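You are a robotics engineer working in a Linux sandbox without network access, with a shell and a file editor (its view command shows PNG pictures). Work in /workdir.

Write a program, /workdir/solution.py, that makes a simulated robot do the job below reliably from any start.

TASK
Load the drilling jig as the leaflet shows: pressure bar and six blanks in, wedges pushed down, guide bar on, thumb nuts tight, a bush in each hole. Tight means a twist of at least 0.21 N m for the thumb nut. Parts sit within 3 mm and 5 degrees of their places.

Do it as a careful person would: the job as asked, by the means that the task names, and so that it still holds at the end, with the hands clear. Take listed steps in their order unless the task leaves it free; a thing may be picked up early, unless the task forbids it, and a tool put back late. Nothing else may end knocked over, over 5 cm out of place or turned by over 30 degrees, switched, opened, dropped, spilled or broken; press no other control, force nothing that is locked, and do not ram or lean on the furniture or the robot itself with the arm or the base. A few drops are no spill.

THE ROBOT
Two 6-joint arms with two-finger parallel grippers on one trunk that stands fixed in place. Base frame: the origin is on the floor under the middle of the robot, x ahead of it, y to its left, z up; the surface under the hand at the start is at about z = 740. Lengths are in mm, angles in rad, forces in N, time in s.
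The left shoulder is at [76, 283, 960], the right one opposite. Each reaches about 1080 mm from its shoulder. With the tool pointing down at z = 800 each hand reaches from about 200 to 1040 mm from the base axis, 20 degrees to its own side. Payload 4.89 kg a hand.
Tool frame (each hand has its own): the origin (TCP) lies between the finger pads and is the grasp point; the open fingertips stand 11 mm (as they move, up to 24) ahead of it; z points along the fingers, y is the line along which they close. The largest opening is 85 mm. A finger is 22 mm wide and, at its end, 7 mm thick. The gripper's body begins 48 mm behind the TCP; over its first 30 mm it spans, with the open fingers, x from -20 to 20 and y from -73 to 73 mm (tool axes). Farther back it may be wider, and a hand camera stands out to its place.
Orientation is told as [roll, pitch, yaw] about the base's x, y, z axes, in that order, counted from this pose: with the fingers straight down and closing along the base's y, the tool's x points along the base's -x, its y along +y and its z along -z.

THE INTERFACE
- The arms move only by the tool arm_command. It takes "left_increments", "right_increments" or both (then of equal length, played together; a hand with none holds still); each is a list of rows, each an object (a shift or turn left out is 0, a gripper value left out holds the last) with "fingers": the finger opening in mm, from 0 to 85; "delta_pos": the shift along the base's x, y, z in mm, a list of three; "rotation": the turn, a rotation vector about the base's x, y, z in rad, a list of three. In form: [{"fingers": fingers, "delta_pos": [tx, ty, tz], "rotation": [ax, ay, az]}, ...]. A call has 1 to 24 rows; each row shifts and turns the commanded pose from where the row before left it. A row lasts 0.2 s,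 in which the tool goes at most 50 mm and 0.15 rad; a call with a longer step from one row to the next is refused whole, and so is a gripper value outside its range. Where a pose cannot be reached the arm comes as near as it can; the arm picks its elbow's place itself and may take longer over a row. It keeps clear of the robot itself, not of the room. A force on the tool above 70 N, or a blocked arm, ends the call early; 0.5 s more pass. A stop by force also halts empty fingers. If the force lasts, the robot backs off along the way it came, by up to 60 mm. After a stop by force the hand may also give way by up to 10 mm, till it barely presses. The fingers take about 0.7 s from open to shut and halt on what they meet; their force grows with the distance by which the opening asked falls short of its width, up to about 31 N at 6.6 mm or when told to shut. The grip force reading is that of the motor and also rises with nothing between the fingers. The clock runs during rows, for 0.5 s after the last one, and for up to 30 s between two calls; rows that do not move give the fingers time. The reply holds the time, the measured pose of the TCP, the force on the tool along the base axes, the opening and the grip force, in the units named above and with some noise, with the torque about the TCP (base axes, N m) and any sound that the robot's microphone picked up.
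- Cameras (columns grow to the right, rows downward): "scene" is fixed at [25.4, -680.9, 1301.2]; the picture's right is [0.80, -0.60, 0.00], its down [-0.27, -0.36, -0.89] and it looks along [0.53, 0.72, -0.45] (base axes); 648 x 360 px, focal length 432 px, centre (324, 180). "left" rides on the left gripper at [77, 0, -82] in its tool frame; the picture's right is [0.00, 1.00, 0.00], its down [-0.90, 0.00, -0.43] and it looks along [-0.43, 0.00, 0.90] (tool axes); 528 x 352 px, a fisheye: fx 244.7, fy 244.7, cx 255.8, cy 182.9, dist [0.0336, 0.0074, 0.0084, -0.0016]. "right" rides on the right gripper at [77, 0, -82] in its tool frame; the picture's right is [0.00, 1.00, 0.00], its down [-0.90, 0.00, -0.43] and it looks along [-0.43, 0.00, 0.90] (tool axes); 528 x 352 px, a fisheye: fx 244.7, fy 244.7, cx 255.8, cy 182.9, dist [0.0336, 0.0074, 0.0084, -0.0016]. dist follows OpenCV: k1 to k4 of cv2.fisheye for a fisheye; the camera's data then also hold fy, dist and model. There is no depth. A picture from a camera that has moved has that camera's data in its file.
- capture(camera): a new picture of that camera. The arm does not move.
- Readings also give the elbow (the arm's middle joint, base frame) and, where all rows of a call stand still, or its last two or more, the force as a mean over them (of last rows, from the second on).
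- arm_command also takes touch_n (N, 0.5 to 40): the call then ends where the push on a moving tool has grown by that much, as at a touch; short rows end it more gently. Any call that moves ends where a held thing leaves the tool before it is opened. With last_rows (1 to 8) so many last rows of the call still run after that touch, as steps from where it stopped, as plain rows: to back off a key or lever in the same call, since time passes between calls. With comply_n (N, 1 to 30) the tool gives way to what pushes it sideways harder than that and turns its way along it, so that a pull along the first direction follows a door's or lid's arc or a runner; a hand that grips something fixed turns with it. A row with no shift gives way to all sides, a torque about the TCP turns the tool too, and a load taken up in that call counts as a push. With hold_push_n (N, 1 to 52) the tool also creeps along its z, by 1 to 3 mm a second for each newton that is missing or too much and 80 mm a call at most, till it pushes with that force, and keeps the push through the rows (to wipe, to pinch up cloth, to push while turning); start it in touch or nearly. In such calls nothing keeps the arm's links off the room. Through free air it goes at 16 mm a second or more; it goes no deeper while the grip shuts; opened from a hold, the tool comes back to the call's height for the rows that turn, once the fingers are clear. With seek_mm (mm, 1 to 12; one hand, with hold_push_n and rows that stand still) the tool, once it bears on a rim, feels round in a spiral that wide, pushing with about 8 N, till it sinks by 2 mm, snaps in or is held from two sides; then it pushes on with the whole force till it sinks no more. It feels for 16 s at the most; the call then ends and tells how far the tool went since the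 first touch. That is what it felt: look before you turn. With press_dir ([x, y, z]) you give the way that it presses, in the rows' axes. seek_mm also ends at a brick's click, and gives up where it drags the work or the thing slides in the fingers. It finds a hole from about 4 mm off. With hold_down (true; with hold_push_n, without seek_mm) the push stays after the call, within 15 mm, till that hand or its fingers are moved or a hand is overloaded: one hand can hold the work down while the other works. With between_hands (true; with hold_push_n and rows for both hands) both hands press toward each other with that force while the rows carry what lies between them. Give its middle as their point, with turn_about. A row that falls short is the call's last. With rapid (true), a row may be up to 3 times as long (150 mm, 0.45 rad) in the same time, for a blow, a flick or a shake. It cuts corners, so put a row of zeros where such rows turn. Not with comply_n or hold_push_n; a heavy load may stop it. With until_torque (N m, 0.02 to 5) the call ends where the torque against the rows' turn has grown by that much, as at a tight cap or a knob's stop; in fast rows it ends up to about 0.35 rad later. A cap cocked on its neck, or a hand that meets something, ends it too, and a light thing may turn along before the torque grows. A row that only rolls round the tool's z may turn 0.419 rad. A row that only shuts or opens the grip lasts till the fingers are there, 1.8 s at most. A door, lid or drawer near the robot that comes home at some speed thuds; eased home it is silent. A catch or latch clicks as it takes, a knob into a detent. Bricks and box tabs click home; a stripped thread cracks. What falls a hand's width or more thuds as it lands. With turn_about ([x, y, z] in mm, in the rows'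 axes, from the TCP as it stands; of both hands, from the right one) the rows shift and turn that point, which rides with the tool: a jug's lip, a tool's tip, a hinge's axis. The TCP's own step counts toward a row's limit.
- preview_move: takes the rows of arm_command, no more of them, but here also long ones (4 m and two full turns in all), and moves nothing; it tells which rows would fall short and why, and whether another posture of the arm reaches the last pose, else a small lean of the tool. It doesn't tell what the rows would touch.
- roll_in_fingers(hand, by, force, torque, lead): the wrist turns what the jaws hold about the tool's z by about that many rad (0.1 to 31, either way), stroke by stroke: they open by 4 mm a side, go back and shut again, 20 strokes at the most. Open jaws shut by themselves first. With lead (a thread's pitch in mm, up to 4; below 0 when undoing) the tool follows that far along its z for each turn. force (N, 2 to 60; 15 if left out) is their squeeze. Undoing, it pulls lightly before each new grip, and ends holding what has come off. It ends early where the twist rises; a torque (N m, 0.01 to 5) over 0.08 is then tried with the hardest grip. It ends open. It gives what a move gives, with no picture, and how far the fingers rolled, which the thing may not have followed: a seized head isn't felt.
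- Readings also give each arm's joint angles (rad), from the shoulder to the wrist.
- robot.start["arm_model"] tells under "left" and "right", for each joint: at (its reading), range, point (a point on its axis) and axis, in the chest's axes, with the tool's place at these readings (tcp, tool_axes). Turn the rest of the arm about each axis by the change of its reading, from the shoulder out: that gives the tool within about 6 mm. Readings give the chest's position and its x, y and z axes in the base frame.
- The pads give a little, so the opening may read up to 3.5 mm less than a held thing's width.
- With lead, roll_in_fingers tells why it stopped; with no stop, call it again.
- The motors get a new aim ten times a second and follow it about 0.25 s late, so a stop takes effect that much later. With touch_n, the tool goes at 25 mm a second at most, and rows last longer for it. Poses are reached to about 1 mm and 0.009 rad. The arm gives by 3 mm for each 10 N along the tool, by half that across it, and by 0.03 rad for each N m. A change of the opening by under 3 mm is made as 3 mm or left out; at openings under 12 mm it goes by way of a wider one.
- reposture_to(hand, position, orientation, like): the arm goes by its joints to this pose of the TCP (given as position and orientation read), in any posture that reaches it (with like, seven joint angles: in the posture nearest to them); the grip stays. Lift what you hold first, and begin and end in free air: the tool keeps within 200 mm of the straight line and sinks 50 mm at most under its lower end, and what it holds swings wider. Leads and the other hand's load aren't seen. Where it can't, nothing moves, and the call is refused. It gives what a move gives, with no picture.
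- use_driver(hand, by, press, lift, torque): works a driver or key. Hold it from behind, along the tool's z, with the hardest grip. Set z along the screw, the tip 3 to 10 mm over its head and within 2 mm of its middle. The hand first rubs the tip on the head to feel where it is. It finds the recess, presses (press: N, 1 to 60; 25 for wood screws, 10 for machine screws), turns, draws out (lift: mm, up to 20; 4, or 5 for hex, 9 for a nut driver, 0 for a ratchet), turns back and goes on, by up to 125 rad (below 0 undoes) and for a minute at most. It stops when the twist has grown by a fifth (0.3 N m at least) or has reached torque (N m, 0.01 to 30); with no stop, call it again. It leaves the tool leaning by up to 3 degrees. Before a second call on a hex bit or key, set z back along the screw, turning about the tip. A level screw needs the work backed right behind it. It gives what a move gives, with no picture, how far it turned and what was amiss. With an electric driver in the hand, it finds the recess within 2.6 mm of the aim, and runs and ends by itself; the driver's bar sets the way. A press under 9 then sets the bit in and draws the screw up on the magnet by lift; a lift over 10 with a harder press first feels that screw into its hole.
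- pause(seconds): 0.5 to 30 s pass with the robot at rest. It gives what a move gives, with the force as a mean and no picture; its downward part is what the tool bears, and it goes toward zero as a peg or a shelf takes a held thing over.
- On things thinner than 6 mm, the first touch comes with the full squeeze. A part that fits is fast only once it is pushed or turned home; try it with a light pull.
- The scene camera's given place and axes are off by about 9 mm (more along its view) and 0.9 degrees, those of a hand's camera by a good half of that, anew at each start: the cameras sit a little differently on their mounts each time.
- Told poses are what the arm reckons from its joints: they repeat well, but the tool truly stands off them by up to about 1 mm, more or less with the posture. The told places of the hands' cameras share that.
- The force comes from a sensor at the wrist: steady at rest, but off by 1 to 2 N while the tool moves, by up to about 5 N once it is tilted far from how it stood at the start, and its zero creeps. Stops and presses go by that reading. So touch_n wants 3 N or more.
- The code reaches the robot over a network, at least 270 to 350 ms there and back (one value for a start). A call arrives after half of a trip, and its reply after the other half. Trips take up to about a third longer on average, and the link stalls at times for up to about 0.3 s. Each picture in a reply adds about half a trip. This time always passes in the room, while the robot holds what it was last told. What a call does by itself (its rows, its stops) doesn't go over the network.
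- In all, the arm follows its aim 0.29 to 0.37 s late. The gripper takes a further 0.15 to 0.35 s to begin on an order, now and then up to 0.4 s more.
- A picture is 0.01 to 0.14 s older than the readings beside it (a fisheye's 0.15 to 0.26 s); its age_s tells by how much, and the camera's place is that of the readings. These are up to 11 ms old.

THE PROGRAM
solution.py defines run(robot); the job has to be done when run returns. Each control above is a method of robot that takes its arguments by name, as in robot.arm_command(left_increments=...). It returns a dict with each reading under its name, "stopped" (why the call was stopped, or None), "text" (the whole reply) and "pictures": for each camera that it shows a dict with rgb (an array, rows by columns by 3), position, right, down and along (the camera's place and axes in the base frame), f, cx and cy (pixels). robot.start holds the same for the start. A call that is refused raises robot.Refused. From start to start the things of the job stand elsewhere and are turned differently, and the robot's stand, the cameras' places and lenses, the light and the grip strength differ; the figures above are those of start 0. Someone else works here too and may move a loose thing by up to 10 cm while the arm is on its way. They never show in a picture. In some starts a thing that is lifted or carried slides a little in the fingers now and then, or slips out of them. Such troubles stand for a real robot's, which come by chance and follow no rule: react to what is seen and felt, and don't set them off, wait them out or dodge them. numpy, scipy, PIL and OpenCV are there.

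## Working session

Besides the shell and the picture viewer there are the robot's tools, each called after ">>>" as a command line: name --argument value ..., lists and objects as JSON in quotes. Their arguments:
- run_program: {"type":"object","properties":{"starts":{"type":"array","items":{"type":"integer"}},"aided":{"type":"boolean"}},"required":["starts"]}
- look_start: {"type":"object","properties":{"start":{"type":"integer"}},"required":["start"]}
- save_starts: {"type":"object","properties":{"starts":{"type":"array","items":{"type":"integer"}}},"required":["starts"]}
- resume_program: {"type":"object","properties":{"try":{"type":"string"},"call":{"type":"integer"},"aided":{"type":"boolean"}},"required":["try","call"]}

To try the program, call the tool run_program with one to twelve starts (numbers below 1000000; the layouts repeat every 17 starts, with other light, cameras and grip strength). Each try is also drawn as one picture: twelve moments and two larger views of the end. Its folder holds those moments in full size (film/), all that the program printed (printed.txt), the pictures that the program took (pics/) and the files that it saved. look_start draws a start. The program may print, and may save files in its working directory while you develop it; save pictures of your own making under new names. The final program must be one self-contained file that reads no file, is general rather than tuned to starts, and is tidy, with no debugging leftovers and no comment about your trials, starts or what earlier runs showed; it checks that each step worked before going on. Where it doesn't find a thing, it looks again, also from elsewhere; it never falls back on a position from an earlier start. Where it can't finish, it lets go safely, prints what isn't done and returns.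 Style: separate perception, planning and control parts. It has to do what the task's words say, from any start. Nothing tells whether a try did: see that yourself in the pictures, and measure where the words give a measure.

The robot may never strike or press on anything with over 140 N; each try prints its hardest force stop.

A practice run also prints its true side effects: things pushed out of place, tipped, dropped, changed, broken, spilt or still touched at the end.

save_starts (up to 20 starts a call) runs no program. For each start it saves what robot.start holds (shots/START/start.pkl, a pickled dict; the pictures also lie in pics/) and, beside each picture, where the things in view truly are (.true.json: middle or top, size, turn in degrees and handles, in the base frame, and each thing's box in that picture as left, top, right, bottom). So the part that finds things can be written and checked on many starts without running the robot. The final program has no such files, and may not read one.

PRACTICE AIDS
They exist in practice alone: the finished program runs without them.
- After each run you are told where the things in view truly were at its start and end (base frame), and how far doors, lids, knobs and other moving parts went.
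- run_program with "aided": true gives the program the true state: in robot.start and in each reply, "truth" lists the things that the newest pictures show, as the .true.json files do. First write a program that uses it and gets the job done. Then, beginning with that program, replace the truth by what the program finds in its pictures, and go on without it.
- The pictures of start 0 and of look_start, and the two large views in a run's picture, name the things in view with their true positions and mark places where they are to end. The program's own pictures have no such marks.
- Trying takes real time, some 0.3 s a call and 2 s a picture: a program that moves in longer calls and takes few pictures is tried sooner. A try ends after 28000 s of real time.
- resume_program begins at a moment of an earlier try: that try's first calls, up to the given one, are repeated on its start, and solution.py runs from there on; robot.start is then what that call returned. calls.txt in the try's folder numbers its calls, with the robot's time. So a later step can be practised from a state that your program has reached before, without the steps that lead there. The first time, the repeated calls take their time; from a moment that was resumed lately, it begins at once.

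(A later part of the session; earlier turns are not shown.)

```bash
cd /workdir && cat src/3_views.py src/4_finding.py
```

```text
# ======================================================================================
# Perception: pictures, and shapes fitted to their edges
# ======================================================================================

SCATTER = np.vstack([np.zeros(12), np.random.default_rng(0).normal(size=(1500, 12))])


def told_pose(picture):
    axes = np.array([picture["right"], picture["down"], picture["along"]]).T
    return frame(Rotation.from_matrix(axes).as_matrix(), picture["position"])


def sample(image, pixels, interpolation=cv2.INTER_LINEAR):
    pixels = pixels.astype(np.float32)
    return cv2.remap(image, pixels[..., 0], pixels[..., 1], interpolation)


def level_grid(area, pitch, height):
    xs, ys = np.meshgrid(*(np.arange(low, high, pitch) for low, high in area))
    return np.dstack([xs, ys, np.full(xs.shape, height)])


def edge_field(image, floor):
    """Edges as vectors of the doubled angle: about 1 long where the slope is well over `floor`."""
    across, down = (np.atleast_3d(cv2.Scharr(image, cv2.CV_32F, *order)) / 32 for order in ((1, 0), (0, 1)))
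    xx, yy, xy = ((a * b).mean(2) for a, b in ((across, across), (down, down), (across, down)))
    return np.dstack([xx - yy, 2 * xy]) / (xx + yy + floor ** 2)[..., None]


def doubled(normals):
    x, y = normals[..., 0], normals[..., 1]
    return np.stack([x * x - y * y, 2 * x * y], -1)


class Camera:
    """A hand's camera: where it is told to sit on the tool, and how far it truly sits off that."""

    def __init__(self, picture, tool):
        self.mount = inverse(tool) @ told_pose(picture)
        self.error = np.eye(4)
        self.calibrated = False
        self.bench_tint = None


class View:
    """One picture of a hand's fisheye camera."""

    def __init__(self, picture, camera, opening):
        self.camera, self.opening, self.told = camera, opening, told_pose(picture)
        self.tool = self.told @ inverse(camera.mount)
        self.focal = np.array([picture["f"], picture["fy"]])
        self.centre = np.array([picture["cx"], picture["cy"]]) - 0.5
        self.bend = np.r_[1, picture["dist"]][::-1]
        self.rgb = picture["rgb"]
        self.light, self.last_colour = self.image ** 2.2, {}
        self.mask_hand()

    @property
    def pose(self):
        return self.told @ self.camera.error

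    @property
    def image(self):
        return cv2.GaussianBlur(self.rgb.astype(np.float32) / 255, (0, 0), 0.7)

    def pixels(self, points):
        """Where points of the camera's frame show."""
        off_axis = np.hypot(points[..., 0], points[..., 1]) + 1e-9
        angle = np.minimum(np.arctan2(off_axis, points[..., 2]), 1.6)
        reach = angle * np.polyval(self.bend, angle ** 2) / off_axis
        return points[..., :2] * reach[..., None] * self.focal + self.centre

    def project(self, points):
        return self.pixels(carry(inverse(self.pose), points))

    def silhouette(self, shape, pose):
        """The pixels that a shape covers."""
        mask, relative = np.zeros(self.rgb.shape[:2], np.uint8), inverse(self.pose) @ pose
        for low, high, _ in shape.solids:
            points = carry(relative, np.linspace(low, high, 5).reshape(-1, 3))
            cv2.fillConvexPoly(mask, cv2.convexHull(np.rint(self.pixels(points)).astype(np.int32)), 1)
        return mask

    def besides(self, bodies):
        """The pixels that show the room, less these bodies."""
        return np.prod([self.clear] + [1 - self.silhouette(body.shape, body.pose) for body in bodies], 0, np.uint8)

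    def mask_hand(self):
        """Marks the pixels that show the room, not the hand or the lens's rim."""
        hand = self.silhouette(fingers(round(self.opening)), self.tool)
        margin = 5 if self.camera.calibrated else 20
        rows, columns = np.indices(hand.shape)
        clear = ((cv2.distanceTransform(1 - hand, cv2.DIST_L2, 3) > margin)
                 & (np.hypot(columns - self.centre[0], rows - self.centre[1]) < 255))
        self.clear = np.pad(clear[4:-4, 4:-4], 4).astype(np.uint8)

    def shows(self, pixels):
        columns, rows = np.clip(np.rint(pixels), 0, np.array(self.clear.shape[::-1]) - 1).astype(int).T
        return self.clear[rows, columns] > 0

    @cached_property
    def grain(self):
        """The slope that grain and texture give in this picture."""
        slope = np.hypot(*np.gradient(self.image.mean(2)))
        return max(float(np.median(slope[self.clear > 0])), 0.002)

    @cached_property
    def edges(self):
        return edge_field(self.image, 3 * self.grain)

    def tints(self):
        """Redness, blueness and brightness of each pixel, as logarithms over those of the bench."""
        red, green, blue = np.moveaxis(np.log(self.image + 0.03), 2, 0)
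        tints = np.dstack([red - green, blue - green, (red + green + blue) / 3])
        spots = self.project(level_grid(BENCH, 10, TABLE).reshape(-1, 3))
        seen = sample(tints, spots[None, self.shows(spots)])[0]
        if self.camera.bench_tint is None:
            self.camera.bench_tint = np.median(seen[:, :2], axis=0)
        bench = seen[np.argsort(np.linalg.norm(seen[:, :2] - self.camera.bench_tint, axis=1))[:len(seen) // 4 + 1]]
        return (tints - np.r_[self.camera.bench_tint, np.median(bench[:, 2])]).astype(np.float32)

    def coloured(self, colour):
        """How surely each pixel has this colour."""
        if colour not in self.last_colour:
            (low, high), tints = np.array(colour, np.float32).T, self.tints()
            inside = np.minimum(tints - low, high - tints) / np.float32((0.08, 0.08, 0.15))
            self.last_colour = {colour: np.clip(inside.min(2) + 0.5, 0, 1)}
        return self.last_colour[colour]

    def colour_edges(self, colour):
        return edge_field(self.coloured(colour), 0.08)

    def unhidden(self, shape, relative, points, others):
        """Which points of a shape, posed relative to the camera, the picture shows."""
        in_camera = carry(relative, points)
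        seen = self.shows(self.pixels(in_camera))
        for blocker, pose in [(shape, relative)] + [(body.shape, inverse(self.pose) @ body.pose) for body in others]:
            back = inverse(pose)
            seen[seen] = ~blocker.hides(carry(back, in_camera[seen]), back[:3, 3])
        return seen

    def outline(self, shape, relative, others):
        """The edge points of a shape that show, their normals in the picture, and their weights."""
        points, directions, face_a, face_b, smooth = shape.edges
        eye = inverse(relative)[:3, 3]
        front_a, front_b = (face[:, :3] @ eye > face[:, 3] for face in (face_a, face_b))
        chosen = np.flatnonzero(np.where(smooth, front_a ^ front_b, front_a | front_b))
        chosen = chosen[self.unhidden(shape, relative, points[chosen], others)]
        points = points[chosen]
        steps = (self.pixels(carry(relative, points + shape.step * directions[chosen]))
                 - self.pixels(carry(relative, points)))
        return points, unit(steps[:, ::-1] * (-1, 1)), np.minimum(np.linalg.norm(steps, axis=1) / 3, 1)

    def surface(self, shape, relative, others):
        """Some points of a shape's faces that show, more of them where these face the camera."""
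        points, normals = shape.skin
        facing = (unit(inverse(relative)[:3, 3] - points) * normals).sum(1)
        points = points[facing > np.linspace(0.1, 1, 7)[np.arange(len(points)) % 7]]
        points = points[::1 + len(points) // 120]
        return points[self.unhidden(shape, relative, points, others)]

    def nearest_edges(self, pixels, normals, reach):
        """How far along its normal each pixel's nearest clear edge lies, and how clear that is."""
        offsets = np.arange(-reach - 1, reach + 1.01, 0.5)
        along = normals[:, None, ::-1] * (1, -1)
        lines = pixels[:, None] + normals[:, None] * offsets[:, None]
        profiles = sum(sample(self.light, lines + side * along, cv2.INTER_CUBIC) for side in (-1, 0, 1)) / 3
        slopes = np.linalg.norm(profiles[:, 2:] - profiles[:, :-2], axis=2) / np.sqrt(3)
        before, slope, after, offsets = slopes[:, :-2], slopes[:, 1:-1], slopes[:, 2:], offsets[2:-2]
        tone = np.maximum(profiles[:, 2:-2].mean(2), 0.02) ** 0.55
        clarity = np.minimum(slope / (2.2 * tone * 8 * self.grain), 1)
        merit = (slope >= before) * (slope > after) * (clarity > 0.2) * clarity
        best = np.arange(len(pixels)), (merit * np.exp(-(offsets / reach) ** 2)).argmax(1)
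        fraction = (before - after)[best] / np.minimum((before - 2 * slope + after)[best], -1e-9)
        return offsets[best[1]] + 0.25 * np.clip(fraction, -1, 1), merit[best]


class EdgeFit:
    """Fits a thing to the edges of some views.

    `relative(values, view)` gives its pose in the view's camera; `doubt` tells how far from zero
    each of the values may be expected to lie; `others` are the bodies that may hide it.
    """

    def __init__(self, kind, views, relative, doubt, others=()):
        self.kind, self.shape, self.views, self.relative, self.others = kind, kind.shape, views, relative, others
        self.doubt = np.array(doubt, float)
        self.steps = np.diag(self.doubt)[self.doubt > 0]
        self.state = np.zeros(len(self.steps))

    @property
    def values(self):
        return self.state @ self.steps

    def _outlines(self):
        for view in self.views:
            points, normals, weights = view.outline(self.shape, self.relative(self.values, view), self.others)
            if len(points) > 3:
                yield view, points, normals, weights

    def _motion(self, view, points):
        """Where the points show, and how that changes with the state."""
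        places = [view.pixels(carry(self.relative(self.values + 1e-3 * step, view), points))
                  for step in [0, *self.steps]]
        return places[0], (np.stack(places[1:], -1) - places[0][..., None]) * 1e3

    def _colour_shares(self, tries):
        """How much of the surface has the thing's colour, for each of these changes of the state."""
        shares = [np.zeros((len(tries), 1))]
        for view in self.views:
            points = view.surface(self.shape, self.relative(self.values, view), self.others)
            if len(points):
                pixels, motion = self._motion(view, points)
                shares.append(sample(view.coloured(self.kind.colour), pixels + np.moveaxis(motion @ tries.T, -1, 0)))
        return np.hstack(shares).mean(1)

    def search(self, spread=1.0):
        """Goes to the state, of many scattered about, that agrees best with edges and colour."""
        tries = SCATTER[:, :len(self.state)] * spread
        score, total = np.zeros(len(tries)), 1e-9
        for view, points, normals, weights in self._outlines():
            few = slice(None, None, 1 + len(points) // 150)
            pixels, motion = self._motion(view, points[few])
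            blur = np.clip(0.12 * spread * np.linalg.norm(motion, axis=(1, 2)).mean(), 0.5, 4)
            field = sample(cv2.GaussianBlur(view.edges, (0, 0), blur), pixels + np.moveaxis(motion @ tries.T, -1, 0))
            score += (field * doubled(normals[few])).sum(2) @ weights[few] * few.step
            total += weights.sum()
        score /= total
        if self.kind.plain:
            score += 0.6 * self._colour_shares(tries)
        self.state += tries[np.argmax(score - 0.004 * ((self.state + tries) ** 2).sum(1))]
        return self

    def refine(self, reaches=(3, 2, 1.5)):
        """Draws the outline onto the nearest edges, looking less far each time."""
        for reach in reaches:
            rows = []
            for view, points, normals, weights in self._outlines():
                pixels, motion = self._motion(view, points)
                offsets, clarity = view.nearest_edges(pixels, normals, reach)
                rows.append(((motion * normals[..., None]).sum(1), offsets, weights * clarity))
            if not rows:
                break
            slopes, offsets, weights = (np.concatenate(column) for column in zip(*rows))
            change = np.zeros(len(self.state))
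            for _ in range(4):
                weighted = slopes.T * weights / (1 + ((offsets - slopes @ change) / (0.25 * reach)) ** 2)
                change = np.linalg.solve(weighted @ slopes + np.eye(len(change)), weighted @ offsets - self.state)
            self.state += change
        return self

    def support(self):
        """How well the views bear out the fit, from 0 to 1."""
        agreement, total = 0.0, 2.0
        for view, points, normals, weights in self._outlines():
            pixels = view.pixels(carry(self.relative(self.values, view), points))
            fields = [view.edges, view.colour_edges(self.kind.colour)] if self.kind.plain else [view.edges]
            along = [(sample(field, pixels[None])[0] * doubled(normals)).sum(1) for field in fields]
            agreement += np.max(along, axis=0) @ weights
            total += weights.sum()
        share = self._colour_shares(np.zeros((1, len(self.state))))[0] if self.kind.plain else 1
        return float(agreement / total * min(0.3 + 1.4 * share, 1))


# ======================================================================================
# Perception: finding the things
# ======================================================================================

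# The support from which a fit counts, from which it leaves no doubt, and that of a big thing in plain view.
SEEN, SURE, PLAIN = 0.25, 0.4, 0.65


def chart(views, area, pitch, height, colour, known):
    """The views, less the known bodies, laid on a level plane. What lies in it stays sharp."""
    grid = level_grid(area, pitch, height)
    layers, weights = np.zeros(grid.shape, np.float32), np.full(grid.shape[:2], 0.02, np.float32)
    for view in views:
        pixels, sight = view.project(grid), view.pose[:3, 3] - grid
        steepness = np.maximum(unit(sight)[..., 2], 0).astype(np.float32)
        weight = sample(view.besides(known), pixels, cv2.INTER_NEAREST) * steepness ** 4
        edges = edge_field(sample(view.image, pixels), 3 * view.grain)
        layers += np.dstack([edges, sample(view.coloured(colour), pixels)]) * weight[..., None]
        weights += weight
    return cv2.GaussianBlur(layers / weights[..., None], (0, 0), 0.7)


def stencil(shape, pose, pitch):
    """What a chart holds round a shape that lies at its middle."""
    half, fine = int(shape.radius / pitch) + 6, 4
    canvas = np.zeros(((2 * half + 1) * fine,) * 2, np.float32)
    for low, high, style in shape.pieces:
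        corners = (carry(pose, np.vstack([low, high]))[:, :2] / pitch + half + 0.5) * fine - 0.5
        if style != "hole" or abs(pose[2, 2]) > 0.9:
            cv2.fillConvexPoly(canvas, cv2.convexHull(np.rint(corners).astype(np.int32)), float(style != "hole"))
    inside = cv2.resize(canvas, None, fx=1 / fine, fy=1 / fine, interpolation=cv2.INTER_AREA)
    edges = edge_field(inside, 0.3)
    around = cv2.dilate(inside, np.ones((9, 9))) - cv2.dilate(inside, np.ones((3, 3)))
    return np.dstack([edges / np.linalg.norm(edges, axis=2).sum(), inside / inside.sum() - around / around.sum()]) / 2


def candidates(kind, rest, views, area, count, known):
    """The poses on the bench, within a half turn from this rest, in which the views look most like the kind."""
    sought = replace(kind, shape=kind.marks or kind.shape)
    corners = carry(sought.resting(rest), sought.shape.corners)
    reach = np.linalg.norm(corners[:, :2], axis=1).max()
    pitch, period = np.clip(reach / 40, 2, 4), kind.period if abs(rest[2, 2]) > 0.9 else np.pi
    layers = chart(views, area, pitch, corners[:, 2].max() - kind.sink, kind.colour, known)
    best, best_yaw = np.full(layers.shape[:2], -1.0), np.zeros(layers.shape[:2])
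    for yaw in np.arange(0, period + 1e-9, min(2.5 * pitch / reach, 0.4)):
        pattern = stencil(sought.shape, sought.resting(rest, yaw=yaw), pitch)
        padded = cv2.copyMakeBorder(layers, *[len(pattern) // 2] * 4, cv2.BORDER_CONSTANT)
        likeness = cv2.matchTemplate(padded, pattern, cv2.TM_CCORR)
        best_yaw[likeness > best] = yaw
        best = np.maximum(best, likeness)
    found = []
    for _ in range(count):
        _, score, _, (column, row) = cv2.minMaxLoc(best)
        x, y = area[0][0] + column * pitch, area[1][0] + row * pitch
        found.append(Body(kind, sought.resting(rest, x, y, best_yaw[row, column]), score))
        covered = (column, row) + 1.6 * (carry(found[-1].pose, sought.shape.corners)[:, :2] - (x, y)) / pitch
        cv2.fillConvexPoly(best, cv2.convexHull(np.rint(covered).astype(np.int32)), -1)
    return found


def find_fixture(kind, views, doubt, count=1, others=()):
    """The jig, the leaflet, the rack or the board, whichever way round it stands."""
    found = []
    for body in candidates(kind, UPRIGHT, views, BENCH, count, others):
        for start in (body, body.reversed()):
            fitted = fit_body(start, views, doubt, others)
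            found.append(Body(kind, fitted.pose, (body.score + 2 * fitted.score) / 3))
    return max(found, key=lambda body: body.score)


def fit_body(body, views, doubt, others=(), axes=np.eye(3)):
    """Fits a body that stands in the room. `doubt` is for its shifts along and turns about `axes`."""
    about = frame(axes, body.middle)
    fit = EdgeFit(body.kind, views, lambda values, view: inverse(view.pose) @ nudge(body.pose, values, about),
                  doubt, others).search().search(0.3).refine()
    return Body(body.kind, nudge(body.pose, fit.values, about), fit.support())


def calibrate(camera, far, close, jig):
    """Corrects a camera's place on its hand by its views of the jig; gives the jig as it sees it."""
    start = shift(z=TABLE - jig.pose[2, 3]) @ jig.pose

    def relative(values, view):
        return inverse(view.told @ twisted(values[6:])) @ start @ twisted(values[:6])

    fit = EdgeFit(JIG, far, relative, (8, 8, 0.3, 0.001, 0.001, 0.03, 5, 5, 8, 0.008, 0.008, 0.008))
    fit.search().search(0.4).refine((5, 3))
    fit.views = close
    fit.search(0.7).search(0.3).refine((6, 5, 4, 3))
    camera.error, camera.calibrated = twisted(fit.values[6:]), True
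    fit.views = far + close
    for view in fit.views:
        view.mask_hand()
    fit.refine((3, 2, 2, 1.5))
    camera.error = twisted(fit.values[6:])
    return Body(JIG, start @ twisted(fit.values[:6]), fit.support())


def fit_held(kind, held, view, others):
    """Fits a part between the pads, which let it slide and swing. Small changes are taken for noise."""
    pads = shift(z=fingertip(view.opening) - 8)

    def relative(values, view):
        return inverse(view.pose) @ view.tool @ nudge(held, values, pads)

    near = EdgeFit(kind, [view], relative, (0.25 + 2 * abs(view.tool[2, 0]), 0.25, 2, 0.004, 0.015, 0.004), others)
    wide = EdgeFit(kind, [view], relative, (3, 0.25, 4, 0.004, 0.06, 0.004), others)
    near.search(1.5).search(0.4).refine()
    wide.search(1.3).search(0.3).search(0.1).refine()
    fit = wide if wide.support() > 1.25 * near.support() + 0.08 else near
    clear = np.abs(fit.values) > (1, np.inf, 2.8, np.inf, 0.035, np.inf)
    return nudge(held, fit.values * clear, pads), fit.support()


def flat_doubt(kind, pose, shift_doubt):
    """The doubt of a thing on a level surface: it may be shifted, and turned if that shows."""
    shows_turn = kind.period > 0 or abs(pose[2, 2]) < 0.9
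    return shift_doubt, shift_doubt, 0, 0, 0, shows_turn * min(shift_doubt / kind.shape.radius, 0.25)


def overlaps(body, others):
    """Whether the middle of the body lies in one of the others, or the middle of one in it."""
    return any(min(other.distance(body.middle[None])[0], body.distance(other.middle[None])[0]) < 1 for other in others)


def patch_shares(bodies, views, others):
    """How well each body and the patches of its colour that it touches cover each other."""
    shares, weights = np.zeros(len(bodies)), np.ones(len(bodies))
    for view in views:
        shown = view.besides(others)
        for index, body in enumerate(bodies):
            own = (view.silhouette(body.shape, body.pose) & shown) > 0
            if own.any():
                _, labels = cv2.connectedComponents((view.coloured(body.kind.colour) > 0.5) & shown)
                patch = np.isin(labels, labels[own]) & (labels > 0)
                shares[index] += own.sum() * (own & patch).sum() / (own | patch).sum()
                weights[index] += own.sum()
    return shares / weights


def find_lying(kind, views, area, count, others):
    """About `count` things on the bench that look like the kind in any of its ways to lie, the surest first."""
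    seen = []
    for rest in [*kind.rests, *(turn(z=np.pi) @ rest for rest in kind.rests if abs(rest[2, 2]) < 0.9)]:
        for body in candidates(kind, rest, views, area, count + 2, others):
            if body.score > 0.2 and not overlaps(body, others):
                fitted = fit_body(body, views, flat_doubt(kind, body.pose, 2.5), others)
                seen.append(Body(kind, fitted.pose, (body.score + 2 * fitted.score) / 3))
    if kind is BUSH:  # the ends of wooden slats have much its colour and width
        for body, share in zip(seen, patch_shares(seen, views, others)):
            body.score *= min(share / 0.7, 1)
    found = []
    for body in sorted(seen, key=lambda body: -body.score):
        if body.score > 0.3 and not overlaps(body, found):
            found.append(body)
    return found


def find_racked(rack, views, others):
    """The blanks and wedges that stand in the rack's slots."""
    def standing(kind, x, y, neighbours):
        body = Body(kind, rack.pose @ shift(x, y, SLOT_FLOOR))
        return fit_body(body, views, (0.7, 0.7, 0, 0, 0, 0.01), [rack, *neighbours, *others])

    found = []
    for _ in range(2):
        found = [max((standing(kind, *slot, found[:i] + found[i + 1:]) for kind in (BLANK, WEDGE)),
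                     key=lambda body: body.score) for i, slot in enumerate(SLOTS)]
    return [body for body in found if body.score > 0.25]


class World:
    """What is known to stand on the bench, and how views change that."""

    def __init__(self):
        self.jig = self.leaflet = self.rack = self.board = None
        self.loose, self.seated = [], {}
        self.first_views, self.first_parts = [], []

    def bodies(self, *without):
        known = [self.jig, self.leaflet, self.rack, self.board, *self.loose, *self.seated.values()]
        return [body for body in known if body and body not in without]

    def lying(self, kind):
        return [part for part in self.loose if part.kind is kind]

    def stands_in(self, part, seat):
        return np.hypot(*carry(inverse(seat.pose(self.jig)), part.middle)[:2]) < 6

    def parts_for(self, seat):
        """The loose parts that may go into a seat: all of its kind, unless one stands in it already."""
        return [part for part in self.lying(seat.kind) if self.stands_in(part, seat)] or self.lying(seat.kind)

    def missing(self, kind):
        """How many parts of a kind are neither in the jig nor known to lie somewhere."""
        return sum(seat.kind is kind for seat in SEATS) - sum(body.kind is kind for body in self.bodies())

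    def racked(self, part):
        return part.upright and self.rack.distance(carry(part.pose, [(0, 0, 5)]))[0] < 0

    def find_parts(self, views):
        """Finds the parts as they are laid out, and keeps these views."""
        for kind in (BAR, GUIDE, NUT, BUSH):
            self.loose += find_lying(kind, views, BENCH, self.missing(kind), self.bodies())[:self.missing(kind)]
        self.first_views, self.first_parts = views, [replace(part) for part in self.loose]

    def is_foreign(self, body):
        """Whether this is something that lay here all along while all parts of its kind lay well away."""
        own = [part for part in self.first_parts if part.kind is body.kind and part.score > SURE]
        points = carry(body.pose, body.shape.cloud)
        if (len(own) < sum(seat.kind is body.kind for seat in SEATS)
                or any(part.distance(points).min() < 30 for part in own)):
            return False
        earlier = fit_body(body, self.first_views, flat_doubt(body.kind, body.pose, 1.5), [self.jig, self.leaflet])
        return earlier.score > 0.55 * body.score

    def find_again(self, kind, views, area, checked=False):
        """Forgets where the parts of a kind lay on an area of the bench, and finds them in the views."""
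        (x0, x1), (y0, y1) = area
        for part in self.lying(kind):
            if x0 < part.middle[0] < x1 and y0 < part.middle[1] < y1 and not self.racked(part):
                self.loose.remove(part)
        found = find_lying(kind, views, area, self.missing(kind) + 2, self.bodies())
        for body in self.find_in_seat(kind, views) + self.find_in_rack(kind, views) + found:
            if self.missing(kind) and not overlaps(body, self.loose) and not self.is_foreign(body):
                self.loose.append(replace(body, checked=checked))

    def find_in_rack(self, kind, views):
        found = find_racked(self.rack, views, [self.jig]) if kind in (BLANK, WEDGE) else []
        return [body for body in found if body.kind is kind and body.score > SURE]

    def fit_in_seat(self, seat, pose, views):
        """Fits a part that stands in a seat at about this pose. Round a hole or stud, its height shows well."""
        spin = 0.25 if seat.kind is NUT else 0.005
        doubt = (0.3, 0.3, 3, 0.004, 0.004, spin) if seat.kind in (NUT, BUSH) else (0.7, 1.5, 0.7, 0.015, 0.01, spin)
        return fit_body(Body(seat.kind, pose), views, doubt, self.bodies(self.seated.get(seat)), self.jig.pose[:3, :3])

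    def find_in_seat(self, kind, views):
        """The part, if any, that stands at some height in the next free seat of its kind."""
        for seat in SEATS:
            if seat.kind is kind and seat not in self.seated and self.missing(kind):
                best = max((self.fit_in_seat(seat, shift(z=height) @ seat.pose(self.jig), views)
                            for height in np.arange(0, seat.mouth, 4)), key=lambda body: body.score)
                return [best] if best.score > (SURE if kind in (NUT, BUSH) else PLAIN) else []
        return []

    def refit_jig(self, view, *in_hand):
        """Finds the jig, or the guide bar on it, as this camera sees it from here; the rest goes along."""
        mark = self.seated.get(GUIDE_SEAT, self.jig)
        seen = fit_body(mark, [view], (1, 1, 0.5, 0, 0, 0.003), self.bodies(mark) + list(in_hand))
        if seen.score > SEEN:
            change = seen.pose @ np.linalg.inv(mark.pose)
            for body in (self.jig, *self.seated.values()):
                body.pose = change @ body.pose

    def refit_part(self, part, views):
        """Finds a loose part anew, near where it was. Tells whether it is there."""
        doubt = (1.5, 1.5, 0.5, 0.006, 0.006, 0.02) if self.racked(part) else flat_doubt(part.kind, part.pose, 2)
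        seen = fit_body(part, views, doubt, self.bodies(part))
        if seen.score > SEEN:
            part.pose, part.score = seen.pose, seen.score
        return seen.score > SEEN

    def shows_seated(self, seat, views):
        """Whether the views show a part at its seat."""
        part = self.seated[seat]
        seen = self.fit_in_seat(seat, part.pose, views)
        x, y, z = seen.middle - part.middle
        bare = seat is GUIDE_SEAT and NUT_SEATS[0] not in self.seated
        return seen.score > (PLAIN if bare else SEEN) and np.hypot(x, y) < 4 and abs(z) < 2.8
```

```bash
cd /workdir && cat src/5_planning.py src/6_control.py
```

```text
# ======================================================================================
# Planning
# ======================================================================================

DOWN = np.diag([-1.0, 1.0, -1.0, 1.0])  # the tool, pointing down and closing along the base's y
AMPLE = 25.0                            # room beyond this is not measured
STEP, SWING = 40.0, 0.14                # the longest shift and turn of a row
CROSSING = TABLE + STUD_TOP + 38        # a load at this height passes over everything


def pointing(position, yaw=0.0, lean=(0.0, 0.0)):
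    """A pose of the tool: pointing down, yawed, and then leant about the base's x and y."""
    return shift(*position) @ turn(*lean) @ turn(z=yaw) @ DOWN


def slant(tool):
    return angle_between(tool[:3, 2], (0, 0, -1))


class Reach:
    """What one arm can reach, and where its wrist then lies."""

    def __init__(self, base):
        self.base, self.side = base, np.sign(base[1])

    def wrist(self, tool):
        """The wrist's frame: x along its link toward the elbow, y square to the arm's plane."""
        centre = carry(tool, (0, 0, -242))
        x, y = (centre - self.base)[:2]
        bearing = np.arctan2(y, x) + self.side * np.arcsin(min(134 / np.hypot(x, y), 1))
        across = np.array([-np.sin(bearing), np.cos(bearing), 0])
        link = unit(np.cross(across, tool[:3, 2]))
        return frame(np.c_[link, across, np.cross(link, across)], centre)

    def roll(self, tool):
        """The angle of the last joint."""
        x, y, _ = self.wrist(tool)[:3, 0] @ tool[:3, :3]
        return np.arctan2(y, x)

    def can(self, tool, slack=0.0):
        """Whether the arm reaches a pose with something to spare; `slack` gives some of that up."""
        stretch = np.linalg.norm(carry(self.wrist(tool), (100, 134 * self.side, 0)) - self.base)
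        return 185 - 2 * slack < stretch < 805 + slack and abs(self.roll(tool)) < 2.7 + slack / 30

    def coordinates(self, tool):
        """Place, yaw and lean of a pose, with the yaw counted the way that the wrist turns."""
        lean = unit(np.cross((0, 0, -1), tool[:3, 2])) * slant(tool)
        level, across = turn(*-lean) @ tool @ DOWN, self.wrist(tool)[:3, 1]
        bearing = np.arctan2(-across[0], across[1])
        return np.r_[tool[:3, 3], bearing + wrap(np.arctan2(level[1, 0], level[0, 0]) - bearing), lean[:2]]

    def between(self, start, end, step=STEP):
        """Poses, a row apart, from after `start` up to `end`."""
        a, b = self.coordinates(start), self.coordinates(end)
        rows = max(np.linalg.norm(b[:3] - a[:3]) / step, (abs(b[3] - a[3]) + np.linalg.norm(b[4:] - a[4:])) / SWING)
        return [pointing(c[:3], c[3], c[4:]) for c in np.linspace(a, b, int(rows) + 2)[1:]]


def room(points, bodies):
    """How much room some points have to the bodies."""
    least, low, high = AMPLE, points.min(0), points.max(0)
    for body in bodies:
        if np.linalg.norm(body.middle - np.clip(body.middle, low, high)) > body.shape.radius + least:
            continue
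        local = carry(inverse(body.pose), points)
        local = local[(np.abs(local - body.shape.middle) < body.shape.size / 2 + least).all(1)]
        if len(local):
            least = min(least, body.shape.distance(local).min())
    return least


def hand_room(reach, tool, opening, bodies, every=1):
    """The room of the hand (or of every so many of its points); less where its shape is known less well."""
    tips = carry(tool, fingers(round(opening)).cloud[::every])
    rest = np.vstack([carry(tool, PALM.cloud[::every]), carry(reach.wrist(tool), WRIST.cloud[::every])])
    return min(room(tips, bodies), room(rest, bodies) - 5, rest[:, 2].min() - TABLE - 10)


def lowest(tool, opening):
    return carry(tool, fingers(round(opening)).corners)[:, 2].min()


def is_free(reach, tool, opening, bodies, load=None):
    """Whether the hand, and the points of a load in the tool's frame, are well clear of everything."""
    if lowest(tool, opening) < TABLE + 45 or hand_room(reach, tool, opening, bodies) < 12:
        return False
    points = None if load is None else carry(tool, load)
    return points is None or (points[:, 2].min() > TABLE + 40 and room(points, bodies) > 15)


def route(reach, start, goal, opening, bodies, load=None):
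    """The corners of a way that goes straight up, across as low as is clear, and straight down."""
    for height in np.arange(min(start[2, 3], goal[2, 3]), TABLE + 550, 12):
        up, over = (shift(z=max(height - pose[2, 3], 0)) @ pose for pose in (start, goal))
        way = [up, over, *reach.between(up, over, 25)]
        if all(reach.can(pose, slack=8) and is_free(reach, pose, opening, bodies, load) for pose in way):
            return [up, over, goal]
    raise Trouble("there is no clear way")


def looks_at(reach, mount, target, distance, attitudes, bodies):
    """Free poses, one for each yaw and lean that allows it, whose camera has the target in sight."""
    poses = []
    for yaw, *lean in attitudes:
        tool = pointing((0, 0, 0), yaw, lean)
        tool[:3, 3] = target - carry(tool, mount[:3, 3] + distance * np.array([-0.26, 0, 0.966]))
        if reach.can(tool) and is_free(reach, tool, 85, bodies):
            poses.append(tool)
    return poses


def in_sight(tool, opening, camera, bodies):
    """Whether a camera at that pose sees the place that lies between the fingertips at this pose of the tool."""
    ends = carry(tool, [(0, 0, fingertip(opening) - 4)]), camera[:3, 3]
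    return not any(body.shape.hides(*(carry(inverse(body.pose), end) for end in ends))[0] for body in bodies)


X, Y, Z = np.eye(3)

# A hold closes along `axis` of the part on a width; the fingertips pass the `anchor` by one of the
# `depths`; the tool comes from the part's `side` and is leant round the axis by one of the `leans` (degrees).
Hold = namedtuple("Hold", "axis width anchor depths leans cost side", defaults=[Z])
# A grip has the tool at a pose in the part's frame, leaning by some angle from the part's own axis.
Grip = namedtuple("Grip", "tool width lean cost")


def askew_holds(shape):
    """Holds on a round part that lies on its side, for where the hand has no room to stand square to it.

    Each either holds the part or turns it square to the fingers.
    """
    for angle in np.arange(16) * np.pi / 8:
        across, _, axis = turn(y=angle)[:3, :3].T
        extent = shape.corners @ axis
        ends = np.array([shape.corners[np.abs(extent - end) < 0.3].mean(0) for end in (extent.min(), extent.max())])
        for anchor in (ends.mean(0) + offset * across for offset in (0, 6, -6)):
            off_middle = np.abs((ends - anchor) @ across).max()
            if off_middle < 9.5:
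                yield Hold(axis, np.ptp(extent), anchor, (2, 0), (0, 20, -20), 2 + off_middle / 6, Y)


SLANTS = (0, *(side * lean for lean in (8, 15, 21, 26, 31, 38, 45, 52) for side in (1, -1)))
SIDEWAYS, ROUND = (90, -90, 77, -77), (135, -135, 180, 128, -128, 142, -142)
HOLDS = {
    BAR: [Hold(Y, 18, (x, 0, 40), (6, 2), (0,), abs(x + 12) / 40) for x in (-12, 0, 40, -40, 70, -70)]
         + [Hold(Z, 50, (x, 0, 25), (6,), (0, 180), 2, Y) for x in (0, 40, -40)],
    BLANK: [Hold(Y, 23, (x, 0, 108), (6, 1, -2), SLANTS, abs(x) / 4) for x in (0, 3, -3)]
           + [Hold(X, 15, (0, y, 108), (5, 1), SLANTS, 0.8 + abs(y) / 4) for y in (0, 3, -3)]
           + [Hold(axis, width, (0, 0, z), (5,), (90, -90), 1) for axis, width in ((X, 15), (Y, 23)) for z in (60, 95)],
    WEDGE: [Hold(X, 25, (0, y, 69), (5, 1, -2), SLANTS, abs(y) / 4) for y in (0, 3, -3)]
           + [Hold(Y, 14.8, (0, 0, 69), (5, 1), SLANTS, 1.5), Hold(X, 25, (0, 0, 55), (4,), (87, -87), 1),
              Hold(Y, 13.5, (0, 0, 55), (5,), (90, -90), 1.5)],
    GUIDE: [Hold(Y, 30, (x, 0, 8), (5.5, 2), (0,), abs(x) / 25) for x in (0, 17, -17, 34, -34, 55, -55)],
    NUT: [Hold(Y, 29.7, (0, 0, 10), (5, 1, -2), SLANTS + SIDEWAYS + ROUND, 0)]
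         + [Hold(carry(turn(z=yaw), Y), 31.5, (0, 0, 10), (1, -2), SLANTS, 2) for yaw in (0.26, -0.26)],
    BUSH: [Hold(X, 18, (0, 0, 20.5), (3.4, 1.5), SLANTS + SIDEWAYS + ROUND, 0),
           Hold(X, 18, (0, 0, 17), (0, -1.5), SLANTS[1:], 0.1),
           Hold(X, 12, (0, 0, 8), (1,), (135, -135, 142, -142), 2), *askew_holds(BUSH.shape)],
}


@lru_cache(maxsize=None)
def grips(kind):
    """All the ways to grip a kind, the better ones first."""
    found = []
    for hold in HOLDS[kind]:
        for depth, lean in itertools.product(hold.depths, np.radians(hold.leans)):
            along = carry(turn(*hold.axis * lean), -hold.side)
            axes = np.c_[np.cross(hold.axis, along), hold.axis, along]
            tool = frame(axes, hold.anchor + along * (depth - fingertip(hold.width)))
            cost = hold.cost + 0.15 * (hold.depths[0] - depth) + 0.5 * (lean != 0) + 0.3 * min(abs(lean), 1)
            found.append(Grip(tool, hold.width, slant(tool), cost))
    return sorted(found, key=lambda grip: grip.cost)


@lru_cache(maxsize=None)
def likenesses(kind):
    """The turns of a part in its own frame that change nothing."""
    spins = [turn(z=angle) for angle in np.arange(0, 2 * np.pi - 1e-6, kind.period or np.pi / 18)]
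    if kind in (BAR, BLANK, GUIDE):
        spins += [nudge(spin, (0, 0, 0, np.pi, 0, 0), shift(*kind.shape.middle)) for spin in spins]
    return spins


# A stance is a pose of the part (one of its likenesses) for the grip, and an opening that has room there.
Stance = namedtuple("Stance", "pose opening cost")
Move = namedtuple("Move", "grip pick place")


def best_stance(reach, mount, kind, pose, grip, bodies, gaps, least_room, yaw=None):
    """The best way to have the hand, opened by one of the gaps, round a part at this pose."""
    best, lift = Stance(None, None, np.inf), shift(z=CROSSING - carry(pose, kind.shape.corners)[:, 2].min())
    for likeness in likenesses(kind):
        tool = pose @ likeness @ grip.tool
        if (tool[2, 2] > -0.6 or abs(tool[2, 1]) > 0.24 or lowest(tool, grip.width) < TABLE + 1
                or not (reach.can(tool) and reach.can(lift @ tool))
                or hand_room(reach, tool, grip.width + gaps[-1], bodies, every=17) < least_room):
            continue
        cost = 0.5 * slant(tool) ** 2 + 0.05 * abs(reach.roll(tool))
        if yaw is not None:
            cost += 0.05 * abs(reach.coordinates(tool)[3] - yaw)
        if not in_sight(tool, grip.width, shift(z=50) @ tool @ mount, bodies):
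            cost += 1.0
        for gap in gaps:
            if cost + 0.1 * (gaps[0] - gap) < best.cost:
                beside = hand_room(reach, shift(z=4) @ tool, grip.width + gap, bodies)
                total = cost + 0.1 * (gaps[0] - gap) + 3 / (1 + max(beside - least_room, 0)) ** 1.2
                if total < best.cost and hand_room(reach, tool, grip.width + gap, bodies) >= least_room:
                    best = Stance(pose @ likeness, grip.width + gap, total)
    return best


def plan_move(reach, mount, part, bodies, goals, most_lean=np.pi):
    """The best move of a part to one of the goals, or None."""
    best, least = None, np.inf
    for grip in grips(part.kind):
        if grip.cost >= least:
            break
        if grip.lean > most_lean:
            continue
        pick = best_stance(reach, mount, part.kind, part.pose, grip, bodies, (14, 10, 7), 1.5)
        if grip.cost + pick.cost < least:
            yaw = reach.coordinates(pick.pose @ grip.tool)[3]
            for goal in goals:
                place = best_stance(reach, mount, part.kind, goal, grip, bodies, (10, 7, 4.5), 0.2, yaw)
                if grip.cost + pick.cost + place.cost < least:
                    best, least = Move(grip, pick, place), grip.cost + pick.cost + place.cost
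    return best


def hemmed_in(reaches, mount, part, world):
    """Whether no hand will get at a part from above, once the parts that come before it are in the jig."""
    before = list(itertools.takewhile(lambda seat: seat.kind is not part.kind, SEATS))
    bodies = [body for body in world.bodies(part) if all(seat.kind is not body.kind for seat in before)]
    bodies += [Body(seat.kind, seat.pose(world.jig)) for seat in before]
    return all(best_stance(reach, mount, part.kind, part.pose, grip, bodies, (10,), 3).pose is None
               for grip in grips(part.kind) if grip.lean < 0.1 for reach in reaches)


def free_spot(reach, part, bodies):
    """An open place for a part on this arm's side; farther out if the hand will have to lean there."""
    area = (420, 650) if part.upright else (530, 680), (-480, 0) if reach.side < 0 else (-100, 320)
    spots = level_grid(area, 20, TABLE + 5).reshape(-1, 3)
    space = np.minimum(np.min([body.distance(spots) for body in bodies], axis=0), part.shape.radius + 130)
    return spots[np.argmax(space - 0.05 * np.linalg.norm(spots - part.middle, axis=1)), :2]


def plan_setting_down(reach, mount, part, bodies):
    """A move to an open place, which stands the part up as far as one move can; or None."""
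    x, y = free_spot(reach, part, bodies)
    for rest in sorted(part.kind.rests + (ON_Y_FACE,) * (part.kind is BUSH), key=lambda rest: -rest[2, 2]):
        drop = 0 if part.upright or rest is UPRIGHT else 3
        goals = [part.kind.resting(rest, x, y, yaw, TABLE + drop) for yaw in np.arange(8) * np.pi / 4]
        goals = [goal for goal in goals if room(carry(goal, part.shape.cloud), bodies) > 8]
        move = plan_move(reach, mount, part, bodies, goals[:1] if part.kind.period == 0 and rest is UPRIGHT else goals)
        if move:
            return move
    return None


def plan_drag(reach, mount, part, bodies):
    """A move that slides a bar by one of its ends to where it can be gripped near its middle; or None."""
    usual = [grip for grip in grips(part.kind) if grip.cost < 1.5 and (part.pose @ grip.tool)[2, 2] < -0.9]
    if part.kind not in (BAR, GUIDE) or not usual:
        return None
    ends = [usual[0]._replace(tool=shift(x=side * offset) @ usual[0].tool)
            for offset in np.arange(60, part.shape.size[0] / 2, 15) for side in (1, -1)]
    picks = [(best_stance(reach, mount, part.kind, part.pose, grip, bodies, (14, 10, 7), 1.5), grip) for grip in ends]
    pick, end = min(picks, key=lambda pair: pair[0].cost)
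    if pick.pose is None:
        return None
    tool, points = pick.pose @ end.tool, carry(part.pose, part.shape.cloud)
    least = min(room(points, bodies), 5) - 1
    for length, angle in itertools.product((30, 50, 70, 100, 130), np.arange(24) * np.pi / 12):
        way = [shift(step * np.cos(angle), step * np.sin(angle)) for step in np.arange(length, 0, -10)]
        goal = way[0] @ pick.pose
        if (all(reach.can(step @ tool) and room(carry(step, points), bodies) > least
                and hand_room(reach, step @ tool, pick.opening, bodies) > 1 for step in way)
                and any(best_stance(reach, mount, part.kind, goal, grip, bodies, (14,), 5).pose is not None
                        for grip in usual)):
            return Move(end, pick, pick._replace(pose=goal))
    return None


def hover_over(reach, tool, opening, bodies):
    """The lowest pose over a grip at which the hand may arrive without feeling its way."""
    for height in range(45, 250, 10):
        if hand_room(reach, shift(z=height) @ tool, opening, bodies) >= 8:
            break
    return shift(z=height) @ tool


def plan_poke(reach, jig, point, quarters, bodies):
    """The roomiest pose, square to the jig, that has the shut fingertips at a point."""
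    def merit(tool):
        return 100 * reach.can(tool) + hand_room(reach, tool, 0, bodies) - abs(reach.roll(tool))

    return max((frame((jig.pose @ turn(z=quarter * np.pi / 2) @ DOWN)[:3, :3], point + (0, 0, fingertip(0)))
                for quarter in quarters), key=merit)


# ======================================================================================
# Control
# ======================================================================================

GIVE = 0.33  # how far the arm gives for each newton along the tool


class Arm:
    """One arm with its hand and camera. `aim` is the pose that it was last told to take."""

    def __init__(self, robot, name):
        self.robot, self.name = robot, name
        self.read(robot.start)
        self.aim, self.checks = self.pose, np.ones(6)
        self.reach = Reach(np.add(robot.start["arm_model"][name]["point"][0], robot.start["chest position"]))
        self.camera = Camera(robot.start["pictures"][name], self.pose)
        self.home = pointing((480, 400 * self.reach.side, TABLE + 340))
        self.part, self.held, self.width = None, None, None

    def read(self, reply):
        axes = Rotation.from_euler("xyz", reply[f"{self.name}_orientation"]).as_matrix()
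        self.pose = frame(axes, reply[f"{self.name}_position"]) @ DOWN
        self.force, self.opening = np.array(reply[f"{self.name}_ft_force"]), reply[f"{self.name}_grip_width"]
        return reply

    def call(self, control, **arguments):
        try:
            return getattr(self.robot, control)(**arguments)
        except self.robot.Refused as refusal:
            raise Trouble(f"{control} was refused: {refusal}") from refusal

    def forget_aim(self, axes=slice(None)):
        """After a stop or a move of the robot's own making, the aim is about where the tool is."""
        self.checks[axes] = 0
        self.aim = nudge(self.aim, self._lag() * (self.checks == 0), shift(*self.aim[:3, 3]))

    def _lag(self):
        return np.r_[self.pose[:3, 3] - self.aim[:3, 3], rotation_vector(self.pose[:3, :3] @ self.aim[:3, :3].T)]

    def _check_aim(self):
        """At rest in free air the tool stands at its aim but for a small error, which is averaged out."""
        self.checks = np.minimum(self.checks + 1, 5)
        self.aim = nudge(self.aim, self._lag() / self.checks, shift(*self.aim[:3, 3]))

    def play(self, poses, opening=None, **options):
        """Takes the aim through the poses, a row for each. Tells why it stopped, if it did."""
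        for first in range(0, len(poses), 24):
            rows, aim = [], self.aim
            for pose in poses[first:first + 24]:
                rows.append({"delta_pos": (pose[:3, 3] - aim[:3, 3]).tolist(),
                             "rotation": rotation_vector(pose[:3, :3] @ aim[:3, :3].T).tolist()})
                aim = pose
            if opening is not None:
                rows[0]["fingers"] = float(opening)
            stopped = self.read(self.call("arm_command", **{f"{self.name}_increments": rows}, **options))["stopped"]
            self.aim = aim
            if stopped:
                return stopped
        return None

    def go(self, *corners, opening=None, step=STEP):
        """Moves through free air and comes to rest."""
        poses = []
        for start, end in zip((self.aim, *corners), corners):
            if not np.allclose(start, end, atol=1e-4):
                poses += self.reach.between(start, end, step) + [end]
        stopped = self.play(poses + [corners[-1]] * 2, opening)
        if stopped or np.linalg.norm(self._lag()[:3]) > 12:
            self.forget_aim()
            raise Trouble(f"the {self.name} arm did not arrive: {stopped}")
        self._check_aim()
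        self.check_hold()

    def rise(self, height, step=STEP):
        self.go(shift(z=height) @ self.aim, step=step)

    def feel(self, goal, touch=5, step=5):
        """Goes straight to the goal, or till it touches. Tells whether it touched."""
        way = np.abs(unit(goal[:3, 3] - self.aim[:3, 3]))
        stopped = self.play(self.reach.between(self.aim, goal, step), touch_n=touch)
        if stopped:
            self.forget_aim(np.flatnonzero(way > 0.2))
        self.check_hold()
        return bool(stopped)

    def lift(self, height):
        """Lifts what the hand holds. Tells whether that came free."""
        if self.feel(shift(z=height) @ self.aim, touch=20):
            return False
        self.go(self.aim)
        return True

    def press(self, force):
        """Presses down on what the tool touches. Tells whether that came to bear the force."""
        for _ in range(6):
            goal = shift(z=-GIVE * (force + 1 - self.force[2])) @ self.aim
            self.play(self.reach.between(self.aim, goal, 2) + [goal] * 3)
            if self.force[2] > force - 2:
                return True
        return False

    def seek(self, width):
        """Feels round on a rim for its hole. Tells whether what the hand holds is then caught in that."""
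        stopped = self.play([self.aim] * 3, hold_push_n=8, seek_mm=width)
        self.forget_aim()
        self.check_hold()
        return "sank" in (stopped or "") or self.is_caught()

    def is_caught(self):
        """Takes the load off the tool, and feels whether it is held from two sides."""
        place = self.pose
        self.aim = shift(*-GIVE * self.force * (0.5, 0.5, 1)) @ place
        self.play([place] * 3)
        return all(self.feel(shift(y=side) @ place, step=1) for side in (4.5, -4.5))

    def rub(self, poses):
        """Goes through the poses at whatever height makes it push down lightly."""
        self.play([self.aim] * 2 + poses + [poses[-1]] * 3, hold_push_n=4)
        self.forget_aim([2])
        self.check_hold()

    def set_fingers(self, opening):
        self.play([self.aim], opening)

    def take(self, part, held, width):
        """Shuts the fingers on a part that lies at `held` in the tool's frame."""
        self.set_fingers(0)
        self.part, self.held, self.width = part, held, width
        self.check_hold()

    def holds(self):
        return -4 < self.opening - self.width < 3

    def check_hold(self):
        if self.part and not self.holds():
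            raise Trouble(f"the {self.name} hand does not hold the {self.part.kind.name} as it should")

    def let_go(self, opening):
        part, self.part = self.part, None
        part.pose = self.pose @ self.held
        self.set_fingers(opening)
        return part

    def screw(self, torque, lead):
        """Turns on what lies between the fingers. Tells whether the twist rose to the torque."""
        reply = self.read(self.call("roll_in_fingers", hand=self.name, by=31, force=15, lead=lead, torque=torque))
        self.forget_aim()
        if self.opening < self.width - 4:
            raise Trouble(f"the {self.name} hand has nothing to turn")
        return "twist" in (reply["stopped"] or "")

    def look(self):
        return View(self.call("capture", camera=self.name)["pictures"][self.name], self.camera, self.opening)
```

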